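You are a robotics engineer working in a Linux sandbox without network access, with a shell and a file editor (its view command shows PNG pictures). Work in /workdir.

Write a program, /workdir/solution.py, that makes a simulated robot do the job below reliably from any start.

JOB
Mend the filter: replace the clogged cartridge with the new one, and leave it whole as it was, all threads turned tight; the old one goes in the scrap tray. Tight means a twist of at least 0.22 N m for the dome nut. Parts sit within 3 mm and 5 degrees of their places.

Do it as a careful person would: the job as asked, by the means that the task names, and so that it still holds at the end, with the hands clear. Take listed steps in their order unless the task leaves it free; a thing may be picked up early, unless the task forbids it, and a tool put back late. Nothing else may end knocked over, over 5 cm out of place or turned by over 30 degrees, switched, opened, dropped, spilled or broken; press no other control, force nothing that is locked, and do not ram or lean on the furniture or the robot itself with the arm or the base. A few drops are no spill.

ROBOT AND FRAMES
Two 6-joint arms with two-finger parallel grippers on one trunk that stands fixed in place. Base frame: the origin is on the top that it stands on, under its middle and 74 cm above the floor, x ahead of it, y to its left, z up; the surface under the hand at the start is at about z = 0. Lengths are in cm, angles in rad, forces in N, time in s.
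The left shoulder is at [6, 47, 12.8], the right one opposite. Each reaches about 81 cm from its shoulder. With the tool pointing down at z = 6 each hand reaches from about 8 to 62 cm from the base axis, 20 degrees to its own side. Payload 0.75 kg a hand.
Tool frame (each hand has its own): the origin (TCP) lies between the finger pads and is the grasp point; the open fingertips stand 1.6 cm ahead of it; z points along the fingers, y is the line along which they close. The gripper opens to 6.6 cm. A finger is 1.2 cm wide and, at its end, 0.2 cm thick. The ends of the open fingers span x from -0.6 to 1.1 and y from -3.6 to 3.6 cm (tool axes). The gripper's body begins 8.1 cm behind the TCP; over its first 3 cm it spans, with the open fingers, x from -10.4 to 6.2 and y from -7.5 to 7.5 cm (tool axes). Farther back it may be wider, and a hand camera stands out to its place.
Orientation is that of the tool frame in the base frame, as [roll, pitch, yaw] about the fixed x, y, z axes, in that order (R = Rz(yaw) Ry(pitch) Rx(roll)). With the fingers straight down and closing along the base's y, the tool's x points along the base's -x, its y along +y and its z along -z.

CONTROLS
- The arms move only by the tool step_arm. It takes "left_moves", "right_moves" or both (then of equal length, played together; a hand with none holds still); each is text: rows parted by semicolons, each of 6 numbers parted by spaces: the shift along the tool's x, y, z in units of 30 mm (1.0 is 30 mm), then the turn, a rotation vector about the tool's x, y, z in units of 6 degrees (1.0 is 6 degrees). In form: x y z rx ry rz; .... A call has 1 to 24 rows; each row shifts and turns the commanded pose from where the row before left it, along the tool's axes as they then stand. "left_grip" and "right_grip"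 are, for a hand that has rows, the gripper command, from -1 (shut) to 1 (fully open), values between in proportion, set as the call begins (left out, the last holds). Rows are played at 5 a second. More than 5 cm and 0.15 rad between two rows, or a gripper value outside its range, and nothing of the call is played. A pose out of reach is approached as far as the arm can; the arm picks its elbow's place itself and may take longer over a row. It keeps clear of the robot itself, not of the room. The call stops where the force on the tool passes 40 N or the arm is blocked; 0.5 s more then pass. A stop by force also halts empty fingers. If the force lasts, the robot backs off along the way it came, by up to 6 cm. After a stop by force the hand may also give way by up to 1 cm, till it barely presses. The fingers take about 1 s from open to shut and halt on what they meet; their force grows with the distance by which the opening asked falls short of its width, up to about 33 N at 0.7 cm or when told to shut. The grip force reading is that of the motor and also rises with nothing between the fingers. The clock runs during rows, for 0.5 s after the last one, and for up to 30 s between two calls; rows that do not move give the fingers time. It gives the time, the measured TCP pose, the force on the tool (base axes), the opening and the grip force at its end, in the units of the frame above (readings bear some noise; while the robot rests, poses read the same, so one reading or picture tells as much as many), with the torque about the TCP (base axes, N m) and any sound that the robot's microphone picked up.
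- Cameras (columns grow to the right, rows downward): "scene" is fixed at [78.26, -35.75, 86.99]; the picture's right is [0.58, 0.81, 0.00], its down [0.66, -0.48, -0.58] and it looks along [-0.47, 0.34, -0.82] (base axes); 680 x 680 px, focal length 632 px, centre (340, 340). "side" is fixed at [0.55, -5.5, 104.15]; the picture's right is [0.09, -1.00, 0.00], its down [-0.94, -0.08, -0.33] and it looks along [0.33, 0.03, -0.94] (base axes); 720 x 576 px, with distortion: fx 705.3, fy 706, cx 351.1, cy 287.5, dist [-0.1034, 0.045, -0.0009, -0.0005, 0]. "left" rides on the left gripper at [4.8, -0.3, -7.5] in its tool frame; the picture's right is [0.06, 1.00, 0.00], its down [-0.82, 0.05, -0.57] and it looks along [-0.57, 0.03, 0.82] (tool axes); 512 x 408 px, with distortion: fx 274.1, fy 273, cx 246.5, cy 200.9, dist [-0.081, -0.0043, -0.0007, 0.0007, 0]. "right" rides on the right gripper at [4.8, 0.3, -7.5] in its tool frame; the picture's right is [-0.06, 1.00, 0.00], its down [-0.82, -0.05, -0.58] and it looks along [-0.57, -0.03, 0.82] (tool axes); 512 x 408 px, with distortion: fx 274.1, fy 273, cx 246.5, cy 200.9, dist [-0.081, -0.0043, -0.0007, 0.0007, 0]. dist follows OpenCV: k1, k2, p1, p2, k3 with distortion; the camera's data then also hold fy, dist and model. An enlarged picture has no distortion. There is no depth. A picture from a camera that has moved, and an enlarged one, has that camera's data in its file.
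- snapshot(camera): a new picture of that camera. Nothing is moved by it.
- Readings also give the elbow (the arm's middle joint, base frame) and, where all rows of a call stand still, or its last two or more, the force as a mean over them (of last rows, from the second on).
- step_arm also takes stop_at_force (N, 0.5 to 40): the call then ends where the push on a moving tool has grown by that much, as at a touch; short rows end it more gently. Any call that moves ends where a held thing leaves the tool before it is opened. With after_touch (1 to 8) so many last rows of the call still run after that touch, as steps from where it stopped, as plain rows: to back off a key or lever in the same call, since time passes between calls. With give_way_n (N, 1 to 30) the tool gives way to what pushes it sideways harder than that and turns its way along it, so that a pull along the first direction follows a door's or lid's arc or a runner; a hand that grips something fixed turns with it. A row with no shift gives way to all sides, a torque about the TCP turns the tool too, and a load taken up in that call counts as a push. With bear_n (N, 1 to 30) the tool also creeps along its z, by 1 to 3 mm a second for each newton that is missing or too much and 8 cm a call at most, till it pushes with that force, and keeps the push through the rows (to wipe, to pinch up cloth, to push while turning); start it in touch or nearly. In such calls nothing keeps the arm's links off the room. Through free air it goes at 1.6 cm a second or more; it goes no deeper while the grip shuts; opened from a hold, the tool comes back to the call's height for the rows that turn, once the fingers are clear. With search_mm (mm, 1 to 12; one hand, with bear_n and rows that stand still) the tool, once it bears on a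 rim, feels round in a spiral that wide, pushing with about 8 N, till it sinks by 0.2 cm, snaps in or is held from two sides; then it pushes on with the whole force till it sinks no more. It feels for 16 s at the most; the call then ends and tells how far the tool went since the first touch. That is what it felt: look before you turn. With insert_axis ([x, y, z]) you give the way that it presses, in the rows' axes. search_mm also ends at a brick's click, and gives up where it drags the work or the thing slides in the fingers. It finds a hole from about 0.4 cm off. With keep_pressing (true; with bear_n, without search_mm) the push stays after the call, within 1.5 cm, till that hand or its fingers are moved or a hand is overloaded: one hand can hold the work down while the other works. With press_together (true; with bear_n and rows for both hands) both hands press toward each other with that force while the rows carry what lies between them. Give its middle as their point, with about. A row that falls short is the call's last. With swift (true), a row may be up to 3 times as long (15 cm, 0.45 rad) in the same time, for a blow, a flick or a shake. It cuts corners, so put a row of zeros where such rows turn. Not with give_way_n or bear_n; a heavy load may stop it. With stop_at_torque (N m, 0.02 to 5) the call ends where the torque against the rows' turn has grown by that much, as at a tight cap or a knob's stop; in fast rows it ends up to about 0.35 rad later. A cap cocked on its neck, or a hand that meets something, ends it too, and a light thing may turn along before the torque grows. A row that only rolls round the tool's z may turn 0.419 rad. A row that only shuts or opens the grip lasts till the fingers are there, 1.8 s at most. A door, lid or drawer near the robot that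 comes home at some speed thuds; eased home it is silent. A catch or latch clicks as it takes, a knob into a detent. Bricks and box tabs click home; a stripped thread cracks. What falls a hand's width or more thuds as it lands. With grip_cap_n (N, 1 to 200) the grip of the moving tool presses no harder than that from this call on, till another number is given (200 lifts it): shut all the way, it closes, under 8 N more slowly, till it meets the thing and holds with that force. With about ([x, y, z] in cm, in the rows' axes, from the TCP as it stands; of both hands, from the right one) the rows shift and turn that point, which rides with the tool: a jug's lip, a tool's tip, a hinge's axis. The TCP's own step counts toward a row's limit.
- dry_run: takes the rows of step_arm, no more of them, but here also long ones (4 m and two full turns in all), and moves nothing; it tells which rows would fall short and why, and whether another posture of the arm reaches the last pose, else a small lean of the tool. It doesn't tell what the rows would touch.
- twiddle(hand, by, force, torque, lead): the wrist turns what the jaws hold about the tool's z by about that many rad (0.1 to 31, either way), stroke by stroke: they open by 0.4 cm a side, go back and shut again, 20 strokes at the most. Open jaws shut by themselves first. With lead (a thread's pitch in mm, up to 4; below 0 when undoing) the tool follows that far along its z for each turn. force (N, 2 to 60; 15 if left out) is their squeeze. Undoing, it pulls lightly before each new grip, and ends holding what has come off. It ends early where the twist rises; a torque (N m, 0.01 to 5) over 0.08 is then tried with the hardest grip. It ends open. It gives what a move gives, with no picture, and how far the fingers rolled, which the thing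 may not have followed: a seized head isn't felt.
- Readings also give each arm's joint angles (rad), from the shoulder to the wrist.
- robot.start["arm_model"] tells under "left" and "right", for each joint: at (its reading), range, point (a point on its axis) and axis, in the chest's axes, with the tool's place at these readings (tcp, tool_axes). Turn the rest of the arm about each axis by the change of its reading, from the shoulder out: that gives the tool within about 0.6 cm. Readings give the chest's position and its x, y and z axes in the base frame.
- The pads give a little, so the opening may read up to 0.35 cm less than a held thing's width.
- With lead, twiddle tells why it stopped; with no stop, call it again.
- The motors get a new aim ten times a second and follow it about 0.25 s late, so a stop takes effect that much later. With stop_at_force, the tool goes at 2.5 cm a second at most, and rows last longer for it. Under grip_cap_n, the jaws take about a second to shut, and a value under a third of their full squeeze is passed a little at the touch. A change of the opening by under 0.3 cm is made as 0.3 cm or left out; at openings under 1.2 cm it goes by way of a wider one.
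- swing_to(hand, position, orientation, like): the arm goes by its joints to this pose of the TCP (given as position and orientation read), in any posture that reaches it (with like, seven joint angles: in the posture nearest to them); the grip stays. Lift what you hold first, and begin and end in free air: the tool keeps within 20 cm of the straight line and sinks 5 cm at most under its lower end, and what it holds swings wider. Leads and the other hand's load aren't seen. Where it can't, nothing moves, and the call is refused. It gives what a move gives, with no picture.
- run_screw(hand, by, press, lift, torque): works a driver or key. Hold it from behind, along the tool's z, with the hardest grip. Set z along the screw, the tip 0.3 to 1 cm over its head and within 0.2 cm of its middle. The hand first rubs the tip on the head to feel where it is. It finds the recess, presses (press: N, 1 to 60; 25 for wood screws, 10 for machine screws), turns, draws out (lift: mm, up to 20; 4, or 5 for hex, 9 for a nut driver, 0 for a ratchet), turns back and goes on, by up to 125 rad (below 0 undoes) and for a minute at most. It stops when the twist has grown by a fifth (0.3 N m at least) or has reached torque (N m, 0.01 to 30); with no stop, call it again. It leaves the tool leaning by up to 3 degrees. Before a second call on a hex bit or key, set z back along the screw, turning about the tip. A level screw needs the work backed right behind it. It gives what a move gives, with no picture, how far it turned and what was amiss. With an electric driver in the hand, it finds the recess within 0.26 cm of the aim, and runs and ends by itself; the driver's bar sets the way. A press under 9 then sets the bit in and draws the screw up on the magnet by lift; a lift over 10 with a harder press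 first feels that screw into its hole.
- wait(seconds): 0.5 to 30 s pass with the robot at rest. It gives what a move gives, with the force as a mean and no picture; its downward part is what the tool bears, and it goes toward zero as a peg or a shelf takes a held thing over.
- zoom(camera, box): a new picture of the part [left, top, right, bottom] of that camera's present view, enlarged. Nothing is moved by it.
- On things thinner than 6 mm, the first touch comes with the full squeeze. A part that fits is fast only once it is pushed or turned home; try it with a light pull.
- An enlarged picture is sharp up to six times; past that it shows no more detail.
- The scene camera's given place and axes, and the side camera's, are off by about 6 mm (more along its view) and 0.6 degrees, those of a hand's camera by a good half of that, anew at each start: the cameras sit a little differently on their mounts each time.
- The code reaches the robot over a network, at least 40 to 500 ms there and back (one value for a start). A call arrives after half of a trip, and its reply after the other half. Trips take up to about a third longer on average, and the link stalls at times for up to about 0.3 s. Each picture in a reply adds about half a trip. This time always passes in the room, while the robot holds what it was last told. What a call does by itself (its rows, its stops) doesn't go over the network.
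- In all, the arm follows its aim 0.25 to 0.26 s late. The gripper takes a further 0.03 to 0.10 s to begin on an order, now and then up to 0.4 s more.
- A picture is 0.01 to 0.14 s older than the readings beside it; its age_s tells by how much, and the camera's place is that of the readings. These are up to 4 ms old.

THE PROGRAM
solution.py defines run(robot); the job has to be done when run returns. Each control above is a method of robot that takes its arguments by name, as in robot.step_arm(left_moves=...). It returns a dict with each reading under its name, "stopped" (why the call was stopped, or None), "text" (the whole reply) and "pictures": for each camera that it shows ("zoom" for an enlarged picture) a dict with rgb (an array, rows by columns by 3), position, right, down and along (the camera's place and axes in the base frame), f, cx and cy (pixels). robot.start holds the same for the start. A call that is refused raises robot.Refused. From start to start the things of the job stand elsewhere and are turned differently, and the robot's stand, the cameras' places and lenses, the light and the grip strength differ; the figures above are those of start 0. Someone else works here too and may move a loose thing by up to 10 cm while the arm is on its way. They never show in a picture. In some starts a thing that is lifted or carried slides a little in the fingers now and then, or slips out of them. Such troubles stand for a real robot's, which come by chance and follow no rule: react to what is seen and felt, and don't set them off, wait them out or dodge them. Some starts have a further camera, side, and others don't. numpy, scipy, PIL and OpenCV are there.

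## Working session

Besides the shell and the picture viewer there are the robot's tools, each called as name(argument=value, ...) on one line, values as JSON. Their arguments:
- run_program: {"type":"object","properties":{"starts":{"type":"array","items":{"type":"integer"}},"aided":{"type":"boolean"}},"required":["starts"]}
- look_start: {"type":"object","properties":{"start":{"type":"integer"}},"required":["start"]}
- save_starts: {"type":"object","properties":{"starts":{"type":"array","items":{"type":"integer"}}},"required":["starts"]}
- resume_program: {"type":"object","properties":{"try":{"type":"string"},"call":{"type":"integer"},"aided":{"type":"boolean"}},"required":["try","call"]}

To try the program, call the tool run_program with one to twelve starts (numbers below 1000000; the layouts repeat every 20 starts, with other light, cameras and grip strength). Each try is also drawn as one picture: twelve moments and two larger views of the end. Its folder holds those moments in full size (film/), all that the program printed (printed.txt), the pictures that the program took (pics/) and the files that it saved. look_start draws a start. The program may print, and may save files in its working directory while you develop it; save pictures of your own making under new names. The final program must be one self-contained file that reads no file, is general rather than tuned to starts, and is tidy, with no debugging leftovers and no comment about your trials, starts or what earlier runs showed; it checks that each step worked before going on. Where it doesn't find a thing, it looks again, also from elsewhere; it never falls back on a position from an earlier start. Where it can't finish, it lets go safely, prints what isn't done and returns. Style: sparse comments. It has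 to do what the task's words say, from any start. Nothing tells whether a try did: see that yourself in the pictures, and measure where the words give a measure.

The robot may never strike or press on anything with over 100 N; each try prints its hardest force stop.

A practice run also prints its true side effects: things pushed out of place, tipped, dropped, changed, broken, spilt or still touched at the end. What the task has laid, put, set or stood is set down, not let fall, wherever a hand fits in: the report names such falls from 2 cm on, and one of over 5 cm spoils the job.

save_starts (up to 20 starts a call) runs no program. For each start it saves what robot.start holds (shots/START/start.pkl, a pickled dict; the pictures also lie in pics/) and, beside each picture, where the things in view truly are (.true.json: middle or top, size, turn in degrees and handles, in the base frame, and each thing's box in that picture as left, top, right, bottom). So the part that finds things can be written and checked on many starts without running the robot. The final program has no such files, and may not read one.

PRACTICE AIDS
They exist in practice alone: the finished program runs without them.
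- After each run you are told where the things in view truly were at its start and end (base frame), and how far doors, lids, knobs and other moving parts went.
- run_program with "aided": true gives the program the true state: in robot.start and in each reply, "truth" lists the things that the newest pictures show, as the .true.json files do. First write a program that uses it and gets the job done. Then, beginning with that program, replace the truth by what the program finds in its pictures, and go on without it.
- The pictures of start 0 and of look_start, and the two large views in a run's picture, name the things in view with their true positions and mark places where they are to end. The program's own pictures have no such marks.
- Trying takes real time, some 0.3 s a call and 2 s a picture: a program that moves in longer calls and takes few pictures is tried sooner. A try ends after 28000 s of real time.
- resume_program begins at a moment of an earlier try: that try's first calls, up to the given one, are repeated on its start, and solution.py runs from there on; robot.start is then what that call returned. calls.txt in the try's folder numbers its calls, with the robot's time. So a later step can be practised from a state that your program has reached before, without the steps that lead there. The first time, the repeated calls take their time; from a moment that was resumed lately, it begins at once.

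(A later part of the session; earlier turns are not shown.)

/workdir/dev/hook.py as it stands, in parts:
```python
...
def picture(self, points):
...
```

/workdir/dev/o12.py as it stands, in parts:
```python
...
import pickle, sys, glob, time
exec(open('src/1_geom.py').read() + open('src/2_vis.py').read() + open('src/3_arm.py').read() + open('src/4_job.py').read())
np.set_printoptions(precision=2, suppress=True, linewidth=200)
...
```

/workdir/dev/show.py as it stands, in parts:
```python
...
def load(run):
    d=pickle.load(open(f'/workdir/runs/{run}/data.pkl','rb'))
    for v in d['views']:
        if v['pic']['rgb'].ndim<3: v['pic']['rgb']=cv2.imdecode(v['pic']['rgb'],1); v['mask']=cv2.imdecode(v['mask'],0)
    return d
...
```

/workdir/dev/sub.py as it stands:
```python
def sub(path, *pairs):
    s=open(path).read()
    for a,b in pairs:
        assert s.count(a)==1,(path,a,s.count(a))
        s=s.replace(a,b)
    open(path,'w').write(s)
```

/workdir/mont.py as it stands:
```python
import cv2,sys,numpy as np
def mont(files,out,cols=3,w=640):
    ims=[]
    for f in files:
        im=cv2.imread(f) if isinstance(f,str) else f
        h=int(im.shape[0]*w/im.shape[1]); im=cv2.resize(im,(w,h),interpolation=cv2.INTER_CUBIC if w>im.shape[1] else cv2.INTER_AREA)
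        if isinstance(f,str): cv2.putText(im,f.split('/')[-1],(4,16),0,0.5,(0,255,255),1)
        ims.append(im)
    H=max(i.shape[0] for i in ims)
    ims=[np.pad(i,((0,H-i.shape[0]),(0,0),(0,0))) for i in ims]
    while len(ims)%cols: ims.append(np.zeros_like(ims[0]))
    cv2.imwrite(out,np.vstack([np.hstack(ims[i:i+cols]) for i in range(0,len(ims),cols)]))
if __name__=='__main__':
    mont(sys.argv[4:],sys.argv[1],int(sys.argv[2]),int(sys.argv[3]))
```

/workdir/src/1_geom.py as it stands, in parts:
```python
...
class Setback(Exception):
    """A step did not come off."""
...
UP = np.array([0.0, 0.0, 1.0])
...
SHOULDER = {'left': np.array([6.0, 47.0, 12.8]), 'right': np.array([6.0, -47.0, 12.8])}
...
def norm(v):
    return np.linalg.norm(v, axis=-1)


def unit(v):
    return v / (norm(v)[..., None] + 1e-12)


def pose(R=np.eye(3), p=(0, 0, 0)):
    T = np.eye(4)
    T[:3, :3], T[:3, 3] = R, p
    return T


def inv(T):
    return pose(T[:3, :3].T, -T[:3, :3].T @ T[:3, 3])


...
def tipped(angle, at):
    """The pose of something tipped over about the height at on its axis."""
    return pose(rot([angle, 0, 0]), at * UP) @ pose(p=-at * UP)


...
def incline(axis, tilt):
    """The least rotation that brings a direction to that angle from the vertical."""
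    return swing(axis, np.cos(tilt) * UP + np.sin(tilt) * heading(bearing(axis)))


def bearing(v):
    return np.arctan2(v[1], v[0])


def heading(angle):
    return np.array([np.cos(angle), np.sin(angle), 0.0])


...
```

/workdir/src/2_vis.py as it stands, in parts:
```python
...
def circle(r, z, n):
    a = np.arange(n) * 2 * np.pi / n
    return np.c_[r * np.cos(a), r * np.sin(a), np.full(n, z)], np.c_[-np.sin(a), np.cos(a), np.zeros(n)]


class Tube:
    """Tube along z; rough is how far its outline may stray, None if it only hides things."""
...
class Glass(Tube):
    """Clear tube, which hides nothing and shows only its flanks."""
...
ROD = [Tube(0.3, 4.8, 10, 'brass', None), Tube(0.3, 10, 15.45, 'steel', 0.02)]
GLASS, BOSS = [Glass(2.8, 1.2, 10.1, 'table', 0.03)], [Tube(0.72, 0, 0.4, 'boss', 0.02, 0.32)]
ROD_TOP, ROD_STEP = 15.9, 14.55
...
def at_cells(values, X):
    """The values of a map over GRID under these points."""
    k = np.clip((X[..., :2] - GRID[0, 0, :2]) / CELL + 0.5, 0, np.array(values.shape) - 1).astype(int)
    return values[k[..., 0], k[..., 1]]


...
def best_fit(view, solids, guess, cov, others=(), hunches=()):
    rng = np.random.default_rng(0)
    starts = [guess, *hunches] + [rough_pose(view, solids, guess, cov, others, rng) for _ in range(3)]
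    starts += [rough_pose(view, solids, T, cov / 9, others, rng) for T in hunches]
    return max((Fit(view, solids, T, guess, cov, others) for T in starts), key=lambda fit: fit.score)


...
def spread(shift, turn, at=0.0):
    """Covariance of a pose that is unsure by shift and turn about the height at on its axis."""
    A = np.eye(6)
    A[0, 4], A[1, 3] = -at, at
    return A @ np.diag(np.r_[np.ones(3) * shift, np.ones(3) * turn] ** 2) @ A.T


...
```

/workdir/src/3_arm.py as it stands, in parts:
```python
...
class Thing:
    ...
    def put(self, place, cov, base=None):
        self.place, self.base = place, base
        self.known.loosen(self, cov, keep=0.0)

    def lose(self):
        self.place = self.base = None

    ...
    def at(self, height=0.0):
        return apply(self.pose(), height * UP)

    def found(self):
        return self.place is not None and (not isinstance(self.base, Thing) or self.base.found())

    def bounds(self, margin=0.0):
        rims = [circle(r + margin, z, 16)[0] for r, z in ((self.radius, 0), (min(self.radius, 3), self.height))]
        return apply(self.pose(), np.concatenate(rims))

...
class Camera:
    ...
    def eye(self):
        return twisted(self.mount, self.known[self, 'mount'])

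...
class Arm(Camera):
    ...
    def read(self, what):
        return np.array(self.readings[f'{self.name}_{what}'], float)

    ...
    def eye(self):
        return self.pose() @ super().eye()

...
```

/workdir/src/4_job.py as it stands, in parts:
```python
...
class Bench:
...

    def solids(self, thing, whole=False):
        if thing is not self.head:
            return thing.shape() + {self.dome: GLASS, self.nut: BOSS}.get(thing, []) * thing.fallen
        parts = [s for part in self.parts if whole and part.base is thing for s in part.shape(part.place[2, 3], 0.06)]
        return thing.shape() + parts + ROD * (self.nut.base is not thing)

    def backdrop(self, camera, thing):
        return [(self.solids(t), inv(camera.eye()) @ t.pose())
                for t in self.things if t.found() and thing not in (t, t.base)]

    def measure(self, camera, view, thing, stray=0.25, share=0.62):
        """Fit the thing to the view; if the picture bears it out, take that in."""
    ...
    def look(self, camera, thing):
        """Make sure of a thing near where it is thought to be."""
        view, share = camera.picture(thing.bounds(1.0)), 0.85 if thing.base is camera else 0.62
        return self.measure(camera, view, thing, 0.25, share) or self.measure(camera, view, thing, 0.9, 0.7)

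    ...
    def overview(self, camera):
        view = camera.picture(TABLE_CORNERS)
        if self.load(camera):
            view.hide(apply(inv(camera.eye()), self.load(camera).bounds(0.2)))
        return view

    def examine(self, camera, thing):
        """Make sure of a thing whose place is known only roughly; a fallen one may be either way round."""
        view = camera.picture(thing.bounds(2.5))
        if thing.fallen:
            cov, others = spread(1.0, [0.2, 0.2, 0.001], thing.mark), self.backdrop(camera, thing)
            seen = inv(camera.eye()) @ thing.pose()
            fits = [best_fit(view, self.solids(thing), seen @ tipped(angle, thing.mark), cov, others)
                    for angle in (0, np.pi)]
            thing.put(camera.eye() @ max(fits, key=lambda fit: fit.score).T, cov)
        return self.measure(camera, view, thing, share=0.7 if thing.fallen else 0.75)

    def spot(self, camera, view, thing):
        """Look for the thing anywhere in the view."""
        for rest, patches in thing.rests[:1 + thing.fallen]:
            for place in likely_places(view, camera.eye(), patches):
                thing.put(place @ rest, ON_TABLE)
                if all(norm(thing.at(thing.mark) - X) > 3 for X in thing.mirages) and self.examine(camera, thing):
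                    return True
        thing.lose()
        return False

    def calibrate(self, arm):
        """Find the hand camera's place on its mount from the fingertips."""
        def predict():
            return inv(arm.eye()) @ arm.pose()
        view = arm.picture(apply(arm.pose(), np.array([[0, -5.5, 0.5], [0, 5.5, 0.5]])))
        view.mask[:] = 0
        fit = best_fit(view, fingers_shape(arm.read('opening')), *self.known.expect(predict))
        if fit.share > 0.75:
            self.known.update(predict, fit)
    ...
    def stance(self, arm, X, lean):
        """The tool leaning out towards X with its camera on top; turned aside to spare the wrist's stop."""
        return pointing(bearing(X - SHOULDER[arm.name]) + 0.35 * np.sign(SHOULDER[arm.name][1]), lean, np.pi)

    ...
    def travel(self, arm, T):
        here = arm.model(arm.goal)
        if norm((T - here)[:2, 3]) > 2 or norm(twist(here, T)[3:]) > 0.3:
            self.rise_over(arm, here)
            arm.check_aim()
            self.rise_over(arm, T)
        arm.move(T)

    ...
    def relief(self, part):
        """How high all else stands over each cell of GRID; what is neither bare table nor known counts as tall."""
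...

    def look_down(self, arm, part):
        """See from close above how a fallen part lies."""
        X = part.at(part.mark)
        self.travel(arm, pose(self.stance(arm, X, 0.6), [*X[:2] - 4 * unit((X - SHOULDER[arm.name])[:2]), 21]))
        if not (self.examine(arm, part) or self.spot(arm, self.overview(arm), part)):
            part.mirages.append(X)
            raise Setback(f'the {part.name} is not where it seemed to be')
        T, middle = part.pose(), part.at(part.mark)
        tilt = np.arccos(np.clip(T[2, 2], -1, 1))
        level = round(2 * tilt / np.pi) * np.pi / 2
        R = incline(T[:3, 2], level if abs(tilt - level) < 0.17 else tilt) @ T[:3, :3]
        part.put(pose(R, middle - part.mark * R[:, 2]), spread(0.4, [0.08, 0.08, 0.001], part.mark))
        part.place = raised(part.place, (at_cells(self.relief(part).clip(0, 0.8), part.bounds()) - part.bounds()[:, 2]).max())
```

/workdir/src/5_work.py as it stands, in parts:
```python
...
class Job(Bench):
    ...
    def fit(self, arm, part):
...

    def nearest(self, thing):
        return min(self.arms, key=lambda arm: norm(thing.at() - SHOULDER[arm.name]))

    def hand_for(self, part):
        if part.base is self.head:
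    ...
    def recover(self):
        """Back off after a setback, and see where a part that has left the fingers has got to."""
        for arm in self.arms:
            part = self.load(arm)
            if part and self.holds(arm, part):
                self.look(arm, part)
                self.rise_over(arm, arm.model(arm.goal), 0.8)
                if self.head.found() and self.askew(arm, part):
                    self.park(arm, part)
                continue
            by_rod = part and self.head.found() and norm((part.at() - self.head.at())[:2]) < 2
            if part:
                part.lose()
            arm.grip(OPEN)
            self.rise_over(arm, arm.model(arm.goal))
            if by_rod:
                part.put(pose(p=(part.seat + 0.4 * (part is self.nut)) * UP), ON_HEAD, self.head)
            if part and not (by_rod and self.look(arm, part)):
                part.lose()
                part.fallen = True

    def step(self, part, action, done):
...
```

```bash
cd /workdir; cut -c1-190 runs/032_start115/printed.txt | grep -v "^ *$" | grep -v " NO " | head -150; grep -c " NO " runs/032_start115/printed.txt
```

```text
/workdir/runs/030_start115/dropped.pkl
STEP park dome nut t 320.1 call 170
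CHECKPOINT park_nut call 170 t 320.1
  t320 v13 f38 side new cartridge ok 0.89/241 jump [ 0.27  0.28 -0.17] at [24.5  23.82  1.2 ] tilt 89.7 true [25.4, 24.3, 1.9] 90 174.0 
  t320 v14 f41 side pressure disc ok 0.99/150 jump [ 0.14  0.12 -0.1 ] at [17.66 -0.77  0.08] tilt 179.7 true [18.6, -0.3, 0.6] 0 -83.0 
  t320 v21 f62 side dome ok 0.79/151 jump [-0.48 -0.36  0.29] at [ 24.07 -13.87   3.36] tilt 89.8 true [26.9, -12.1, 2.8] 90 -126.0 
  t320 v22 f65 side dome nut ok 0.93/138 jump [ 0.01  0.02 -0.01] at [ 2.05 16.22  0.59] tilt 0.9 true [3.2, 17.4, 0.8] 0 13.0 
  t320 v28 f80 scene clogged cartridge ok 0.83/194 jump [0.01 0.01 0.01] at [ 22.26 -14.59   1.53] tilt 90.6 true [21.0, -14.0, 1.9] 90 -121.0 
  t362 v29 f83 left dome nut ok 0.97/131 jump [-0.    0.01  0.06] at [ 3.87 17.82  0.89] tilt 1.1 true [3.2, 17.4, 0.8] 0 13.0 
  GRIP left z [ 0.27 -0.46 -0.85] y [-0.87 -0.5   0.  ] q [-1.95 -0.08  2.6   1.08  0.49  1.29] hold [0.  0.  1.1] lam 0.56 tilt 0 1.1s
  t369 v30 f84 left dome nut ok 0.97/134 jump [-0.05  0.02  0.08] at [ 3.83 17.83  0.83] tilt 0.1 true [3.2, 17.4, 0.8] 0 13.0 
  settle left [ 3.51 18.4   9.83] calls 0 err [ 0.08 -0.26 -0.05] deg [-0.6  0.1 -0.7] F [-1. -2. -1.]
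  settle left [ 3.51 18.4   5.48] calls 1 err [ 0.13 -0.2  -0.07] deg [-0.2  0.  -0.6] F [-2. -7. -2.]
  t372 v31 f85 left dome nut ok 0.95/131 jump [ 0.02  0.05 -0.01] at [ 3.85 17.85  0.81] tilt 0.3 true [3.2, 17.4, 0.8] 0 13.0 
  settle left [ 3.52 18.41  5.47] calls 1 err [ 0.11 -0.24 -0.05] deg [-0.3  0.1 -0.4] F [ 1. -4. -2.]
  settle left [ 3.52 18.41  1.82] calls 6 err [-0.01  0.07 -0.01] deg [ 0.1 -0.   0.2] F [ 0.  3. -2.]
  t382 v32 f86 left dome nut ok 0.93/128 jump [ 0.    0.06 -0.05] at [ 3.86 17.86  0.77] tilt 0.7 true [3.2, 17.4, 0.8] 0 13.0 
  settle left [ 3.53 18.41  1.78] calls 0 err [-0.01  0.01  0.04] deg [-0.1  0.3  0.1] F [ 0.  3. -2.]
  t386 v33 f88 left dome nut ok 0.85/89 jump [ 0.02  0.01 -0.12] at [ 3.88 17.8   2.79] tilt 0.2 true [3.3, 17.4, 2.8] 1 13.0 [-0.44 -0.01  1.96]
  t398 v34 f90 left dome nut ok 0.80/84 jump [ 0.    0.   -0.04] at [35.24 41.87  5.32] tilt 0.6 true [34.4, 41.8, 5.3] 1 84.0 [-0.45 -0.01  1.99]
  settle left [34.34 41.88  3.13] calls 1 err [ 0.16 -0.09  0.04] deg [ 0.1  0.2 -0.6] F [ 4. -2. -1.]
  t408 v35 f91 left dome nut ok 0.96/132 jump [ 0.06 -0.07  0.01] at [35.31 41.82  0.75] tilt 0.0 true [34.5, 41.8, 0.8] 0 84.0 
DONE park dome nut local [35.31 41.82  0.  ] true rel [-2.1 37.4 -7.2]
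STEP park new cartridge t 407.8 call 229
CHECKPOINT park_new call 229 t 407.8
  t414 v36 f94 left new cartridge ok 1.00/244 jump [-0.  0.  0.] at [26.01 24.52  1.94] tilt 90.2 true [25.4, 24.3, 1.9] 90 174.0 
  GRIP left z [-0.06 -0.57 -0.82] y [ 0.99 -0.11 -0.  ] q [-0.42 -0.02  2.51 -0.99  0.71  2.05] hold [0.  0.  5.3] lam 0.96 tilt 0 0.7s
  t424 v37 f95 left new cartridge ok 0.96/125 jump [0.12 0.18 0.19] at [26.13 24.67  2.03] tilt 89.2 true [25.4, 24.3, 1.9] 90 174.0 
  settle left [26.3 26.3 10.9] calls 0 err [-0.04 -0.12 -0.04] deg [-0.2 -0.7  0.5] F [-3. -1. -2.]
  settle left [26.3 26.3  6.8] calls 1 err [ 0.36  0.02 -0.02] deg [-0.2  0.1  0.2] F [ 7. -3. -2.]
  t427 v38 f96 left new cartridge ok 0.98/225 jump [ 0.01 -0.04 -0.1 ] at [26.13 24.64  1.97] tilt 89.7 true [25.4, 24.3, 1.9] 90 174.0 
  settle left [26.3  26.27  6.73] calls 1 err [ 0.24 -0.07 -0.01] deg [-0.3  0.2  0.3] F [ 3. -2. -1.]
  settle left [26.3  26.27  2.83] calls 3 err [-0.03  0.06 -0.12] deg [ 0.3 -0.  -0.1] F [ 3. -2. -3.]
  t434 v39 f97 left new cartridge ok 0.96/216 jump [-0.02  0.02 -0.04] at [26.11 24.64  1.96] tilt 89.8 true [25.4, 24.3, 1.9] 90 174.0 
  settle left [26.29 26.28  2.81] calls 0 err [-0.01  0.03 -0.08] deg [ 0.3  0.1 -0.1] F [ 3. -2. -3.]
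  t438 v40 f98 left new cartridge ok 0.89/179 jump [-0.1  -0.02 -0.05] at [25.88 24.69  3.91] tilt 89.8 true [25.1, 24.4, 3.9] 90 174.0 [-4.28  0.04  3.92]
  t450 v41 f99 left new cartridge ok 0.97/197 jump [ 0. -0. -0.] at [15.17 17.77  8.76] tilt 1.0 true [14.7, 17.4, 8.9] 1 111.0 [-4.28  0.06  3.93]
  settle left [14.51 18.62  6.95] calls 2 err [ 0.12  0.   -0.  ] deg [-0.1 -0.  -0.2] F [ 1. -1.  1.]
  t461 v42 f100 left new cartridge ok 0.96/232 jump [-0.06 -0.08 -0.1 ] at [15.04 17.77  4.  ] tilt 0.0 true [14.5, 17.4, 4.0] 0 111.0 
DONE park new cartridge local [15.03 17.77 -0.  ] true rel [-22.1  13.   -4. ]
STEP park clogged cartridge t 461.4 call 259
CHECKPOINT park_clogged call 259 t 461.4
  t472 v43 f103 right clogged cartridge ok 0.99/207 jump [-0. -0.  0.] at [ 21.44 -13.83   2.05] tilt 89.9 true [21.0, -14.0, 1.9] 90 -121.0 
Setback: there is no room to grip the clogged cartridge.
  t477 v44 f106 right clogged cartridge ok 0.98/205 jump [-0. -0.  0.] at [ 21.46 -13.85   2.03] tilt 90.2 true [21.0, -14.0, 1.9] 90 -121.0 
Setback: there is no room to grip the clogged cartridge.
  t482 v45 f109 right clogged cartridge ok 0.98/205 jump [ 0.  0. -0.] at [ 21.46 -13.84   2.03] tilt 89.7 true [21.0, -14.0, 1.9] 90 -121.0 
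Setback: there is no room to grip the clogged cartridge.
  t487 v46 f112 right clogged cartridge ok 0.99/206 jump [-0. -0.  0.] at [ 21.46 -13.81   2.03] tilt 89.9 true [21.0, -14.0, 1.9] 90 -121.0 
Setback: there is no room to grip the clogged cartridge.
  t493 v47 f115 right clogged cartridge ok 0.99/206 jump [ 0.  0. -0.] at [ 21.45 -13.82   2.01] tilt 90.0 true [21.0, -14.0, 1.9] 90 -121.0 
Setback: there is no room to grip the clogged cartridge.
  t498 v48 f118 right clogged cartridge ok 1.00/208 jump [ 0.  0. -0.] at [ 21.47 -13.83   2.04] tilt 90.3 true [21.0, -14.0, 1.9] 90 -121.0 
Setback: there is no room to grip the clogged cartridge.
  t503 v49 f121 right clogged cartridge ok 0.99/207 jump [-0. -0.  0.] at [ 21.44 -13.82   2.05] tilt 90.2 true [21.0, -14.0, 1.9] 90 -121.0 
Setback: there is no room to grip the clogged cartridge.
  t508 v50 f124 right clogged cartridge ok 0.99/208 jump [-0. -0. -0.] at [ 21.43 -13.83   2.05] tilt 90.2 true [21.0, -14.0, 1.9] 90 -121.0 
Setback: there is no room to grip the clogged cartridge.
  t514 v51 f127 right clogged cartridge ok 0.99/206 jump [-0. -0. -0.] at [ 21.45 -13.83   2.04] tilt 90.0 true [21.0, -14.0, 1.9] 90 -121.0 
Setback: there is no room to grip the clogged cartridge.
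  t519 v52 f130 right clogged cartridge ok 1.00/208 jump [ 0.  0. -0.] at [ 21.48 -13.84   2.04] tilt 89.9 true [21.0, -14.0, 1.9] 90 -121.0 
Setback: there is no room to grip the clogged cartridge.
  t524 v53 f133 right clogged cartridge ok 1.00/209 jump [-0.  0. -0.] at [ 21.48 -13.84   2.03] tilt 89.7 true [21.0, -14.0, 1.9] 90 -121.0 
Setback: there is no room to grip the clogged cartridge.
  t529 v54 f136 right clogged cartridge ok 1.00/208 jump [ 0. -0. -0.] at [ 21.48 -13.85   2.03] tilt 90.3 true [21.0, -14.0, 1.9] 90 -121.0 
Setback: there is no room to grip the clogged cartridge.
Given up: too many setbacks with the clogged cartridge.
STEP park pressure disc t 529.0 call 307
CHECKPOINT park_disc call 307 t 529.0
  t535 v55 f139 right pressure disc ok 0.89/136 jump [ 0.   -0.    0.01] at [19.07 -0.09  0.91] tilt 179.3 true [18.6, -0.3, 0.6] 0 -83.0 
  GRIP right z [ 0.34 -0.58 -0.74] y [0.87 0.5  0.  ] q [ 1.47  1.12  0.59 -0.46  2.03  2.44] hold [0.   0.   0.15] lam 2.40 tilt 1.7 0.6s
  t554 v56 f140 right pressure disc ok 1.00/98 jump [-0.    0.02  0.06] at [19.07 -0.07  0.66] tilt 179.9 true [18.6, -0.3, 0.6] 0 -83.0 
  settle right [18.84  0.32  9.91] calls 0 err [0.02 0.05 0.2 ] deg [ 0.2  0.3 -0.4] F [ -1. -17.  -1.]
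  settle right [18.84  0.32  6.26] calls 1 err [ 0.06  0.03 -0.19] deg [ 0.3 -0.  -0.2] F [ 0. 13.  2.]
  t556 v57 f141 right pressure disc ok 0.99/149 jump [ 0.01 -0.03 -0.05] at [19.08 -0.09  0.64] tilt 179.9 true [18.6, -0.3, 0.6] 0 -83.0 
  settle right [18.84  0.3   6.24] calls 0 err [ 0.05  0.06 -0.15] deg [ 0.3 -0.  -0.2] F [ 0. 13.  2.]
  settle right [18.84  0.3   1.89] calls 2 err [ 0.05  0.04 -0.13] deg [ 0.1 -0.  -0. ] F [0. 9. 1.]
  t561 v58 f142 right pressure disc ok 0.93/139 jump [ 0.01 -0.   -0.03] at [19.08 -0.1   0.64] tilt 179.9 true [18.6, -0.3, 0.6] 0 -83.0 
  settle right [18.85  0.29  1.89] calls 0 err [ 0.03  0.04 -0.09] deg [ 0.1 -0.   0. ] F [0. 9. 1.]
  t565 v59 f143 right pressure disc ok 1.00/116 jump [ 0.06 -0.01 -0.01] at [19.04 -0.18  2.07] tilt 179.4 true [18.5, -0.3, 2.1] 1 -82.0 [ 0.06 -0.01  0.74]
  t581 v60 f144 right pressure disc ok 1.00/105 jump [ 0. -0. -0.] at [ 17.03 -13.87   6.95] tilt 97.7 true [16.6, -14.1, 6.9] 82 88.0 [ 0.06 -0.01  0.74]
  settle right [ 15.95 -13.62   4.21] calls 2 err [ 0.05  0.03 -0.11] deg [-0.3 -0.1  0. ] F [-0.  4. -2.]
  t591 v61 f145 right pressure disc ok 1.00/124 jump [-0.24  0.07 -0.01] at [ 16.78 -13.89   2.21] tilt 90.0 true [16.4, -14.1, 2.2] 90 70.0 
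  t598 v62 f148 right pressure disc ok 1.00/91 jump [ 0.   -0.    0.01] at [ 16.76 -13.95   2.44] tilt 90.0 true [16.4, -14.1, 2.2] 90 70.0 
  GRIP right z [ 0.38  0.03 -0.93] y [-0.17 -0.98 -0.1 ] q [ 1.5   0.14  2.15 -0.52  0.86 -1.11] hold [-0.04  0.01  0.15] lam 1.92 tilt 1.5707963267948966 0.6s
  t607 v63 f149 right pressure disc ok 0.92/77 jump [-0.    0.06 -0.52] at [ 16.76 -13.89   2.35] tilt 90.1 true [16.4, -14.1, 2.2] 90 70.0 
  settle right [ 15.83 -13.69  11.12] calls 0 err [0.03 0.19 0.53] deg [-0.2 -0.1  0.2] F [-0. 10.  2.]
  settle right [ 15.83 -13.69   7.47] calls 1 err [0.08 0.17 0.16] deg [-0.1 -0.   0.6] F [1. 1. 2.]
  t609 v64 f150 right pressure disc ok 0.90/75 jump [ 0.05  0.01 -0.03] at [ 16.8  -13.9    2.34] tilt 89.9 true [16.4, -14.1, 2.2] 90 70.0 
  settle right [ 15.86 -13.69   7.45] calls 0 err [0.02 0.16 0.19] deg [-0.  -0.1  0.5] F [1. 1. 2.]
  settle right [ 15.86 -13.69   3.1 ] calls 3 err [ 0.02 -0.02  0.04] deg [-0.2 -0.1  0.4] F [ 1.  3. -1.]
  t615 v65 f151 right pressure disc ok 0.86/84 jump [-0.01 -0.02 -0.05] at [ 16.8  -13.92   2.3 ] tilt 89.9 true [16.4, -14.1, 2.2] 90 70.0 
  settle right [ 15.86 -13.72   3.06] calls 0 err [0.03 0.01 0.09] deg [-0.2 -0.1  0.4] F [ 1.  3. -1.]
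  t619 v66 f152 right pressure disc ok 0.97/69 jump [-0.02  0.24 -0.02] at [ 16.73 -13.94   4.04] tilt 89.8 true [16.3, -14.1, 3.9] 90 71.0 [-0.09 -0.1   0.91]
  t621 v67 f153 right pressure disc ok 0.99/79 jump [-0.   -0.   -0.02] at [ 17.1  -14.19   6.57] tilt 89.7 true [16.7, -14.4, 6.5] 90 59.0 [-0.1  -0.1   0.93]
  settle right [ 16.26 -13.65   4.46] calls 1 err [0.07 0.12 0.02] deg [-0.   0.1  0.2] F [ 0.  1. -1.]
  t630 v68 f154 right pressure disc ok 0.88/87 jump [-0.15 -0.33 -0.06] at [ 16.87 -14.07   2.3 ] tilt 90.1 true [16.4, -14.4, 2.2] 90 60.0 
  t637 v69 f157 right pressure disc ok 0.98/83 jump [ 0.   -0.    0.11] at [ 16.81 -14.11   2.05] tilt 89.2 true [16.4, -14.4, 2.2] 90 60.0 
Setback: there is no room to grip the pressure disc.
  t641 v70 f160 right pressure disc ok 0.99/83 jump [-0.03  0.05 -0.29] at [ 16.82 -14.11   2.13] tilt 90.8 true [16.4, -14.4, 2.2] 90 60.0 
Setback: there is no room to grip the pressure disc.
  t645 v71 f163 right pressure disc ok 0.99/84 jump [-0.04  0.04 -0.22] at [ 16.84 -14.13   2.24] tilt 89.1 true [16.4, -14.4, 2.2] 90 60.0 
Setback: there is no room to grip the pressure disc.
  t650 v72 f166 right pressure disc ok 0.99/84 jump [-0.04  0.06 -0.43] at [ 16.85 -14.13   2.  ] tilt 90.7 true [16.4, -14.4, 2.2] 90 60.0 
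Setback: there is no room to grip the pressure disc.
  t654 v73 f169 right pressure disc ok 0.99/83 jump [-0.04  0.05 -0.39] at [ 16.85 -14.13   1.98] tilt 90.7 true [16.4, -14.4, 2.2] 90 60.0 
Setback: there is no room to grip the pressure disc.
  t659 v74 f172 right pressure disc ok 1.00/85 jump [-0.04  0.06 -0.44] at [ 16.8  -14.1    1.92] tilt 90.8 true [16.4, -14.4, 2.2] 90 60.0 
Setback: there is no room to grip the pressure disc.
  t663 v75 f175 right pressure disc ok 1.00/55 jump [-0.    0.01 -0.08] at [ 16.85 -14.18   2.32] tilt 89.9 true [16.4, -14.4, 2.2] 90 60.0 
Setback: there is no room to grip the pressure disc.
  t667 v76 f178 right pressure disc ok 1.00/84 jump [-0.05  0.08 -0.65] at [ 16.83 -14.12   1.81] tilt 90.6 true [16.4, -14.4, 2.2] 90 60.0 
Setback: there is no room to grip the pressure disc.
  t672 v77 f181 right pressure disc ok 1.00/84 jump [-0.    0.01 -0.09] at [ 16.82 -14.13   2.14] tilt 89.1 true [16.4, -14.4, 2.2] 90 60.0 
Setback: there is no room to grip the pressure disc.
  t676 v78 f184 right pressure disc ok 0.99/84 jump [-0.04  0.05 -0.41] at [ 16.85 -14.12   2.03] tilt 89.2 true [16.4, -14.4, 2.2] 90 60.0 
Setback: there is no room to grip the pressure disc.
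Given up: too many setbacks with the pressure disc.
STEP park dome t 676.3 call 402
CHECKPOINT park_dome call 402 t 676.3
  t681 v79 f187 right dome ok 0.97/112 jump [ 0.13  0.14 -0.17] at [20.78 -4.88  3.18] tilt 90.0 true [27.8, -10.9, 2.7] 90 -127.0 
  GRIP right z [ 0.28 -0.57 -0.77] y [ 0.58  0.74 -0.34] q [ 1.43  0.87  0.99 -0.38  1.86  1.98] hold [-0. -0.  7.] lam 0.96 tilt 0 0.7s
  t698 v80 f188 right dome ok 0.83/91 jump [-0.28 -0.18  0.06] at [20.6  -4.93  2.85] tilt 89.9 true [27.8, -10.9, 2.7] 90 -127.0 
  settle right [19.16 -3.51 11.65] calls 2 err [ 0.03  0.06 -0.33] deg [ 0.6 -0.2 -0.2] F [ 2. 22. -0.]
  settle right [19.16 -3.51  8.45] calls 1 err [0.01 0.12 0.58] deg [0.  0.3 0.3] F [0. 3. 1.]
  t702 v81 f189 right dome ok 0.80/84 jump [ 0.05 -0.08 -0.14] at [20.65 -5.    2.77] tilt 90.6 true [27.8, -10.9, 2.7] 90 -127.0 
  settle right [19.2  -3.58  8.35] calls 1 err [0.06 0.13 0.41] deg [-0.   0.3  0.1] F [0. 4. 1.]
  settle right [19.2  -3.58  3.55] calls 4 err [ 0.07  0.   -0.03] deg [0.2 0.  0. ] F [ 1.  9. -1.]
Setback: the dome is not where it was thought to be.
  t728 v90 f212 side dome ok 0.96/102 jump [ 0.4   0.3  -0.25] at [ 27.01 -11.18   2.07] tilt 90.1 true [27.8, -10.9, 2.7] 90 -127.0 
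  t740 v92 f215 right dome ok 0.99/175 jump [ 0.01 -0.01  0.01] at [ 28.26 -10.6    1.35] tilt 91.0 true [27.8, -10.9, 2.7] 90 -127.0 
  GRIP right z [-0.46  0.35 -0.82] y [-0.61 -0.79  0.  ] q [ 0.71  0.46  1.71  0.65  1.2  -2.09] hold [0. 0. 7.] lam 0.96 tilt 0 0.7s
  t749 v93 f216 right dome ok 1.00/108 jump [ 0.04 -0.06  0.09] at [ 28.29 -10.66   2.84] tilt 89.5 true [27.8, -10.9, 2.7] 90 -127.0 
  settle right [ 29.88 -11.87  11.71] calls 0 err [0.2  0.18 0.12] deg [-0.2  0.1  0.1] F [3. 4. 1.]
  settle right [ 29.88 -11.87   8.51] calls 1 err [0.12 0.01 0.1 ] deg [-0.1  0.4 -0.1] F [1. 1. 0.]
  t751 v94 f217 right dome ok 1.00/104 jump [ 0.    0.01 -0.01] at [ 28.29 -10.65   2.84] tilt 89.6 true [27.8, -10.9, 2.7] 90 -127.0 
  settle right [ 29.88 -11.86   8.51] calls 0 err [0.12 0.   0.11] deg [-0.   0.4 -0. ] F [1. 1. 0.]
  settle right [ 29.88 -11.86   3.71] calls 3 err [-0.01 -0.03 -0.08] deg [-0.1 -0.1 -0.1] F [ 8.  6. -0.]
  t757 v95 f218 right dome ok 0.94/320 jump [ 0.04 -0.05 -0.06] at [ 28.31 -10.7    2.81] tilt 89.8 true [27.8, -10.9, 2.7] 90 -127.0 
  settle right [ 29.9  -11.91   3.67] calls 0 err [-0.06  0.01 -0.04] deg [-0.3  0.2 -0.3] F [ 8.  6. -0.]
  t762 v96 f219 right dome ok 0.87/409 jump [-0.04 -0.04  0.01] at [ 28.12 -10.89   4.52] tilt 89.8 true [27.6, -11.1, 4.5] 90 -127.0 [-5.56 -0.04  4.83]
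  t774 v97 f221 right dome ok 0.81/385 jump [-0.  0.  0.] at [ 55.06 -45.86  10.11] tilt 0.3 true [54.6, -45.9, 10.0] 0 -120.0 [-5.56 -0.03  4.83]
  settle right [ 54.24 -45.74   8.52] calls 1 err [0.04 0.11 0.3 ] deg [-0.2  0.2 -0. ] F [ 4.  1. -0.]
  t786 v98 f222 right dome ok 0.92/306 jump [ 0.02 -0.05  0.13] at [ 55.04 -45.91   5.36] tilt 0.0 true [54.6, -46.0, 5.4] 0 -120.0 
DONE park dome local [ 55.04 -45.91   0.01] true rel [ 18.  -50.4  -2.6]
END t 786.1
33
```

View /workdir/runs/032_start115/film.png

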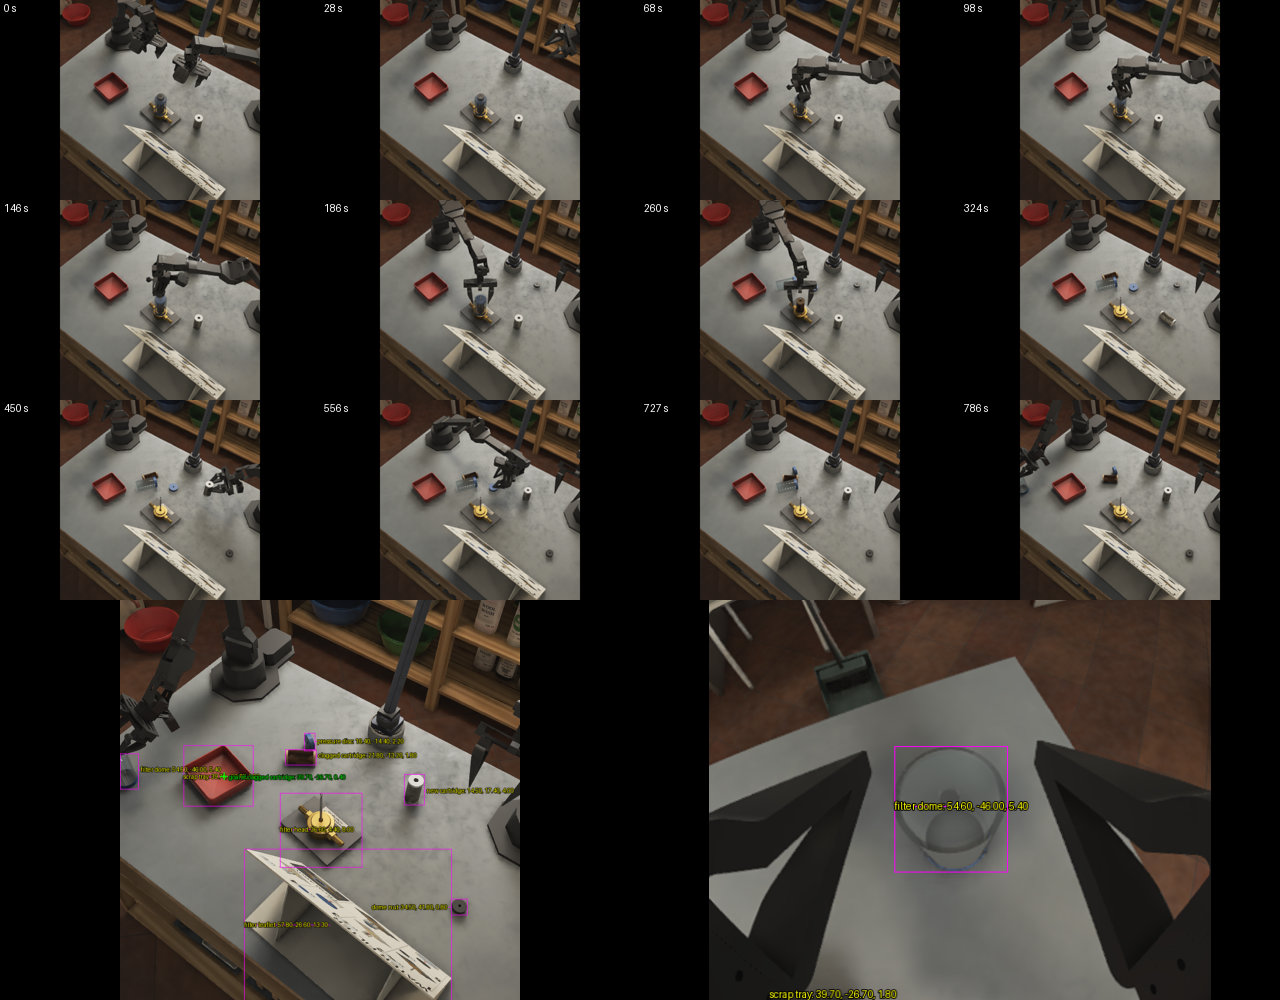

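```bash
cd /workdir; cat dev/show.py | head -30; python3 dev/show.py my/a35.png 3 420 032_start115 f60 f61 f62 f185 f186 f187 f213 f214 f189; python3 - <<'E'
import pickle
d=pickle.load(open('runs/032_start115/data.pkl','rb'))
last=None
for i,v in enumerate(d['views']):
    t=v['truth'].get('scrap tray')
    if t and t['centre']!=last: print(i,t['centre'],t['yaw']); last=t['centre']
E
```

```text
import sys, pickle, cv2, numpy as np
sys.path.insert(0,'/workdir')
from mont import mont
def load(run):
    d=pickle.load(open(f'/workdir/runs/{run}/data.pkl','rb'))
    for v in d['views']:
        if v['pic']['rgb'].ndim<3: v['pic']['rgb']=cv2.imdecode(v['pic']['rgb'],1); v['mask']=cv2.imdecode(v['mask'],0)
    return d
def draw(d, key):
    if key[0]=='v':
        v=d['views'][int(key[1:])]; img=v['pic']['rgb'][:,:,::-1].copy(); txt=key+' '+v['cam']
    else:
        f=d['fits'][int(key[1:])]; v=d['views'][f['view']]; img=v['pic']['rgb'][:,:,::-1].copy()
        for u,g in zip(f['u'],f['good']): cv2.circle(img,(int(round(u[0]*8)),int(round(u[1]*8))),10,(0,255,0) if g else (0,0,255),-1,cv2.LINE_AA,3)
        txt='%s v%d %s %.2f/%d'%(key,f['view'],f['name'],f['share'],f['count'])
    cs,_=cv2.findContours(v['mask'].copy(),cv2.RETR_LIST,cv2.CHAIN_APPROX_SIMPLE); cv2.drawContours(img,cs,-1,(255,0,255),1)
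    cv2.putText(img,txt,(5,22),0,0.7,(0,255,255),2)
    return img
if __name__=='__main__':
    out=sys.argv[1]; cols=int(sys.argv[2]); w=int(sys.argv[3]); ims=[]
    for a in sys.argv[4:]:
        if 'start' in a: d=load(a)
        elif '-' in a:
            i,j=a[1:].split('-'); ims+=[draw(d,a[0]+str(k)) for k in range(int(i),int(j)+1)]
        else: ims.append(draw(d,a))
    mont(ims,'/workdir/my/'+out+'.png',cols,w)
0 [39.7, -26.7, 1.8] -105.0
```

View /workdir/my/a35.png

```text
The path /workdir/my/a35.png does not exist. Please provide a valid path.
```

```bash
cd /workdir; python3 dev/show.py a35 3 420 032_start115 f60 f61 f62 f185 f186 f187 f213 f214 f189; ls -la my/a35.png
```

```text
-rw-r--r-- 1 agent agent 1538102 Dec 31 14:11 my/a35.png
```

View /workdir/my/a35.png

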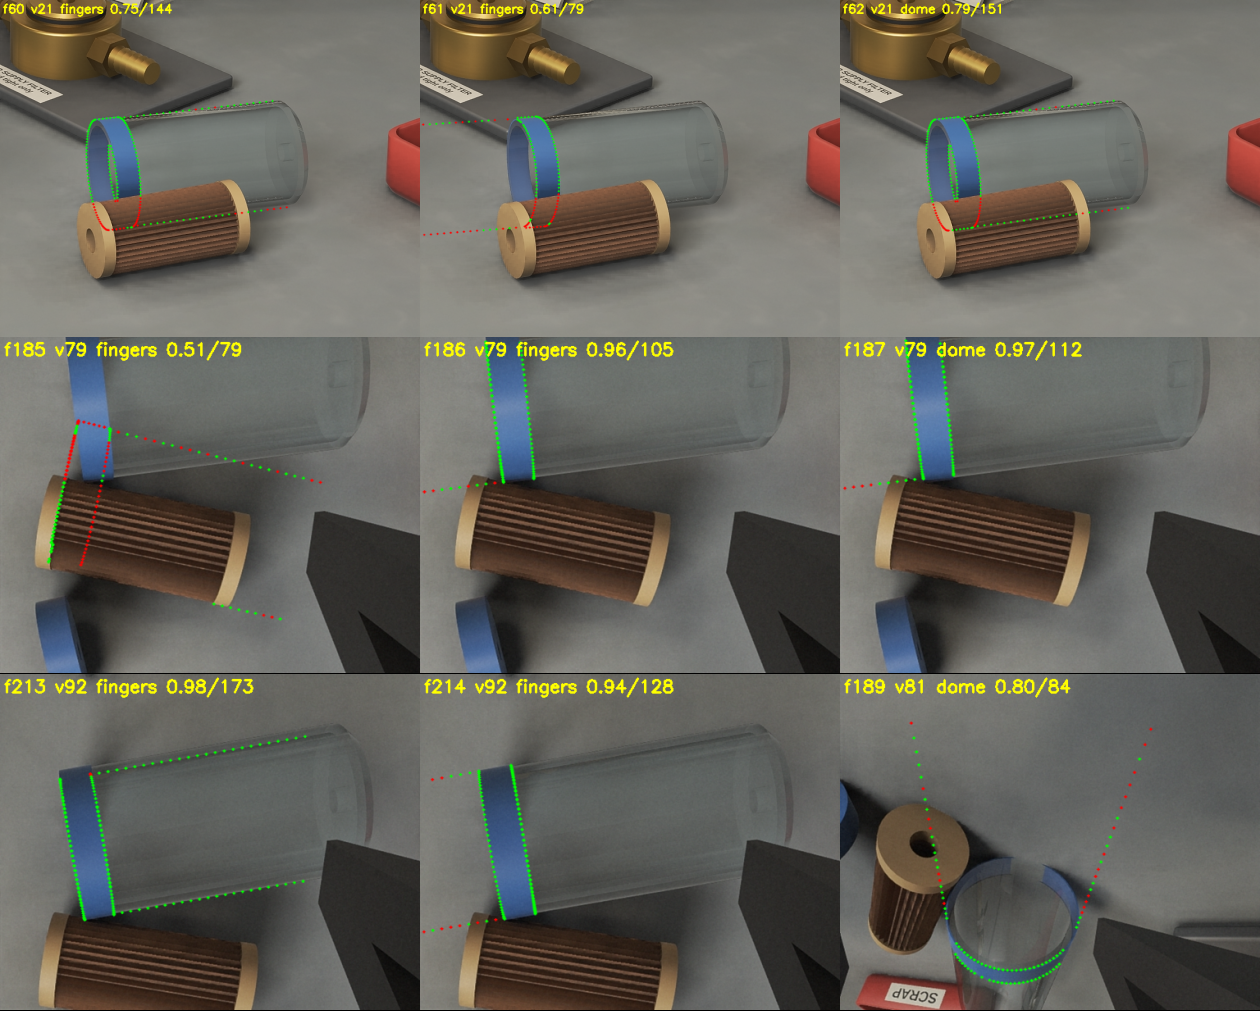

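```bash
cd /workdir; python3 - <<'E'
import sys; sys.path.insert(0,'dev')
from sub import sub
s=open('src/4_job.py').read()
a=s.index("    def examine(self"); b=s.index("    def spot(self")
s=s[:a]+'''    def examine(self, camera, thing):
        """Make sure of a thing whose place is known only roughly; a fallen one may be either way round."""
        if not thing.fallen:
            return self.measure(camera, camera.picture(thing.bounds(2.5)), thing, share=0.75)
        reach = max(thing.radius + 3, thing.height - thing.mark + 1.5)
        view = camera.picture(thing.at(thing.mark) + circle(reach, 0, 16)[0])
        cov, seen = spread(1.2, [0.2, 0.2, 0.001], thing.mark), inv(camera.eye()) @ thing.pose()
        fits = [best_fit(view, self.solids(thing), seen @ tipped(angle, thing.mark), cov, self.backdrop(camera, thing))
                for angle in (0, np.pi)]
        thing.put(camera.eye() @ max(fits, key=lambda fit: fit.score).T, cov)
        if not self.measure(camera, view, thing, share=0.7):
            return False
        self.ground(thing, unit(camera.eye()[:3, 3] - thing.at(thing.mark)))
        return True

    def ground(self, part, sight):
        """Level the estimate of a fallen part, and slide it along the line of sight till it rests on something."""
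        R, middle = part.pose()[:3, :3], part.at(part.mark)
        outwards = heading(bearing(middle - SHOULDER[self.nearest(part).name]))
        if part not in (self.nut, self.dome) and R[:, 2] @ (3 * UP - outwards) < 0:
            R = R * [1, -1, -1]  # its ends are alike, so call the handier one its top
        tilt = np.arccos(np.clip(R[2, 2], -1, 1))
        level = round(2 * tilt / np.pi) * np.pi / 2
        R = incline(R[:, 2], level if abs(tilt - level) < 0.17 else tilt) @ R
        part.put(pose(R, middle - part.mark * R[:, 2]), spread(0.4, [0.08, 0.08, 0.001], part.mark))
        gaps = part.bounds()[:, 2] - at_cells(self.relief(part), part.bounds()).clip(0, 0.8)
        part.place = pose(p=-gaps.min() * sight / sight[2]) @ part.place

'''+s[b:]
a=s.index("    def look_down(self")
s=s[:a]+'''    def look_down(self, arm, part):
        """See from close above how a fallen part lies."""
        for _ in range(2):
            X = part.at(part.mark)
            self.travel(arm, pose(self.stance(arm, X, 0.6), [*X[:2] - 4 * unit((X - SHOULDER[arm.name])[:2]), 21]))
            if not (self.examine(arm, part) or self.spot(arm, self.overview(arm), part)):
                part.mirages.append(X)
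                raise Setback(f'the {part.name} is not where it seemed to be')
'''
s=s.replace('''    def solids(self''','''    def nearest(self, thing):
        return min(self.arms, key=lambda arm: norm(thing.at() - SHOULDER[arm.name]))

    def solids(self''')
open('src/4_job.py','w').write(s)
sub('src/5_work.py',('''    def nearest(self, thing):
        return min(self.arms, key=lambda arm: norm(thing.at() - SHOULDER[arm.name]))

''',''),
('''            if part and not (by_rod and self.look(arm, part)):
                part.lose()
                part.fallen = True
''','''            if part and not (by_rod and self.look(arm, part)):
                part.lose()
                part.fallen = True
'''),
("by_rod = part and self.head.found() and norm","by_rod = part and not part.fallen and self.head.found() and norm"))
sub('src/2_vis.py',("GLASS, BOSS = [Glass(2.8, 1.2, 10.1, 'table', 0.03)], [Tube(0.72, 0, 0.4, 'boss', 0.02, 0.32)]",
"GLASS, BOSS = [Glass(r, 1.2, 10.1, 'table', 0.03) for r in (2.5, 2.8)], [Tube(0.72, 0, 0.4, 'boss', 0.02, 0.32)]"))
E
cat > dev/brief.sh <<'E'
#!/bin/bash
for r in "$@"; do echo "== $r"; grep -v "^ *$" runs/$r/printed.txt | grep -v "settle\|CHECKPOINT\|side .* NO \|scene .* NO " | sed 's/jump \[[^]]*\] //' | cut -c1-${W:-150} | head -${N:-70}; done
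E
chmod +x dev/brief.sh; sed -i "s/^ORDER.*/ORDER = ['nut', 'dome', 'new', 'disc', 'old']/" dev/x3.py
./build.sh dev/hook.py dev/full.py dev/x3.py; python3 -c "import solution"
```

```text
1587 solution.py
```

resume_program(try="030_start110", call=157, aided=true)

```text
start 110: the program ran to its end; ended at 757 s after 263 calls; force stops 0; side effects: none; picture: runs/033_start110/film.png
truly, at the start (base frame, cm): filter head middle [26.9, 12.8, 8.0], turned -86.0 degrees; new cartridge middle [21.7, 27.0, 4.0], turned -101.0 degrees; pressure disc middle [26.9, 12.8, 13.4], turned -86.0 degrees; filter dome middle [26.9, 12.8, 9.4], turned -86.0 degrees; dome nut middle [26.9, 12.8, 15.4], turned -86.0 degrees; clogged cartridge middle [26.9, 12.8, 8.8], turned -86.0 degrees; scrap top [23.3, -21.2, 0.4], turned -88.0 degrees; filter leaflet middle [47.8, 30.2, 13.3], turned -95.0 degrees; scrap tray middle [23.3, -21.2, 1.8], turned -88.0 degrees
truly, at the end (base frame, cm): filter head middle [26.9, 12.8, 8.0], turned -86.0 degrees; new cartridge middle [45.7, -12.0, 4.0], turned 155.0 degrees; pressure disc middle [46.1, -29.9, 0.6], turned -13.0 degrees; filter dome middle [34.4, 37.4, 2.8], turned -21.0 degrees; dome nut middle [5.5, 17.6, 0.8], turned 152.0 degrees; clogged cartridge middle [33.2, -41.6, 4.0], turned -173.0 degrees; scrap top [23.3, -21.2, 0.4], turned -88.0 degrees; scrap tray middle [23.3, -21.2, 1.8], turned -88.0 degrees; filter leaflet middle [47.8, 30.2, 13.3], turned -95.0 degrees

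DONE park clogged cartridge local [ 33.93 -41.53  -0.  ] true rel [  6.3 -54.4  -4. ]
                                                                                                                                                                                                                                                                                                                                                                                                                                                                                                                                                                                                                                                                                                                                                                                                                                                                                                                                                                                                                                                                                                                                                                                                                                                                                                                                                                                                                                                                                                                                                                                                                                                                                                                                                                                                                                                                                                                                                                                                                                                                                                                                                                                                                                                                                                                                                                                                          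                                                                                      
END t 756.9
```

resume_program(try="030_start107", call=164, aided=true)

```text
start 107: the program ran to its end; ended at 954 s after 278 calls; force stops 0; side effects: none; picture: runs/034_start107/film.png
truly, at the start (base frame, cm): filter head middle [37.7, 5.6, 8.0], turned -69.0 degrees; new cartridge middle [32.5, 23.4, 4.0], turned -68.0 degrees; pressure disc middle [37.7, 5.6, 13.4], turned -69.0 degrees; filter dome middle [37.7, 5.6, 9.4], turned -69.0 degrees; dome nut middle [37.7, 5.6, 15.4], turned -69.0 degrees; clogged cartridge middle [37.7, 5.6, 8.8], turned -69.0 degrees; scrap top [31.1, -22.6, 0.4], turned -82.0 degrees; scrap tray middle [31.1, -22.6, 1.8], turned -82.0 degrees; filter leaflet middle [58.5, 30.6, 13.3], turned -89.0 degrees
truly, at the end (base frame, cm): filter head middle [37.7, 5.6, 8.0], turned -69.0 degrees; new cartridge middle [34.0, 39.8, 4.0], turned 158.0 degrees; pressure disc middle [15.3, 19.8, 0.6], turned -17.0 degrees; filter dome middle [39.2, 22.1, 5.4], turned 5.0 degrees; dome nut middle [33.3, 31.8, 0.8], turned 105.0 degrees; clogged cartridge middle [53.4, -36.1, 4.0], turned -172.0 degrees; scrap top [31.1, -22.6, 0.4], turned -82.0 degrees; scrap tray middle [31.1, -22.6, 1.8], turned -82.0 degrees; filter leaflet middle [58.5, 30.6, 13.3], turned -89.0 degrees

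DONE park clogged cartridge local [ 53.09 -36.08  -0.  ] true rel [ 15.7 -41.7  -4. ]
                                                                                                                                                                                                                                                                                                                                                                                                                                                                                                                                                                                                                                                                                                                                                                                                                                                                                                                                                                                                                                                                                                                                                                                                                                                                                                                                                                                                                                                                                                                                                                                                                                                                                                                                                                                                                                                                                                                                                                                                                                                                                                                                                                                                                                                                                                                                                                                                          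                                                                                      
END t 953.0
```

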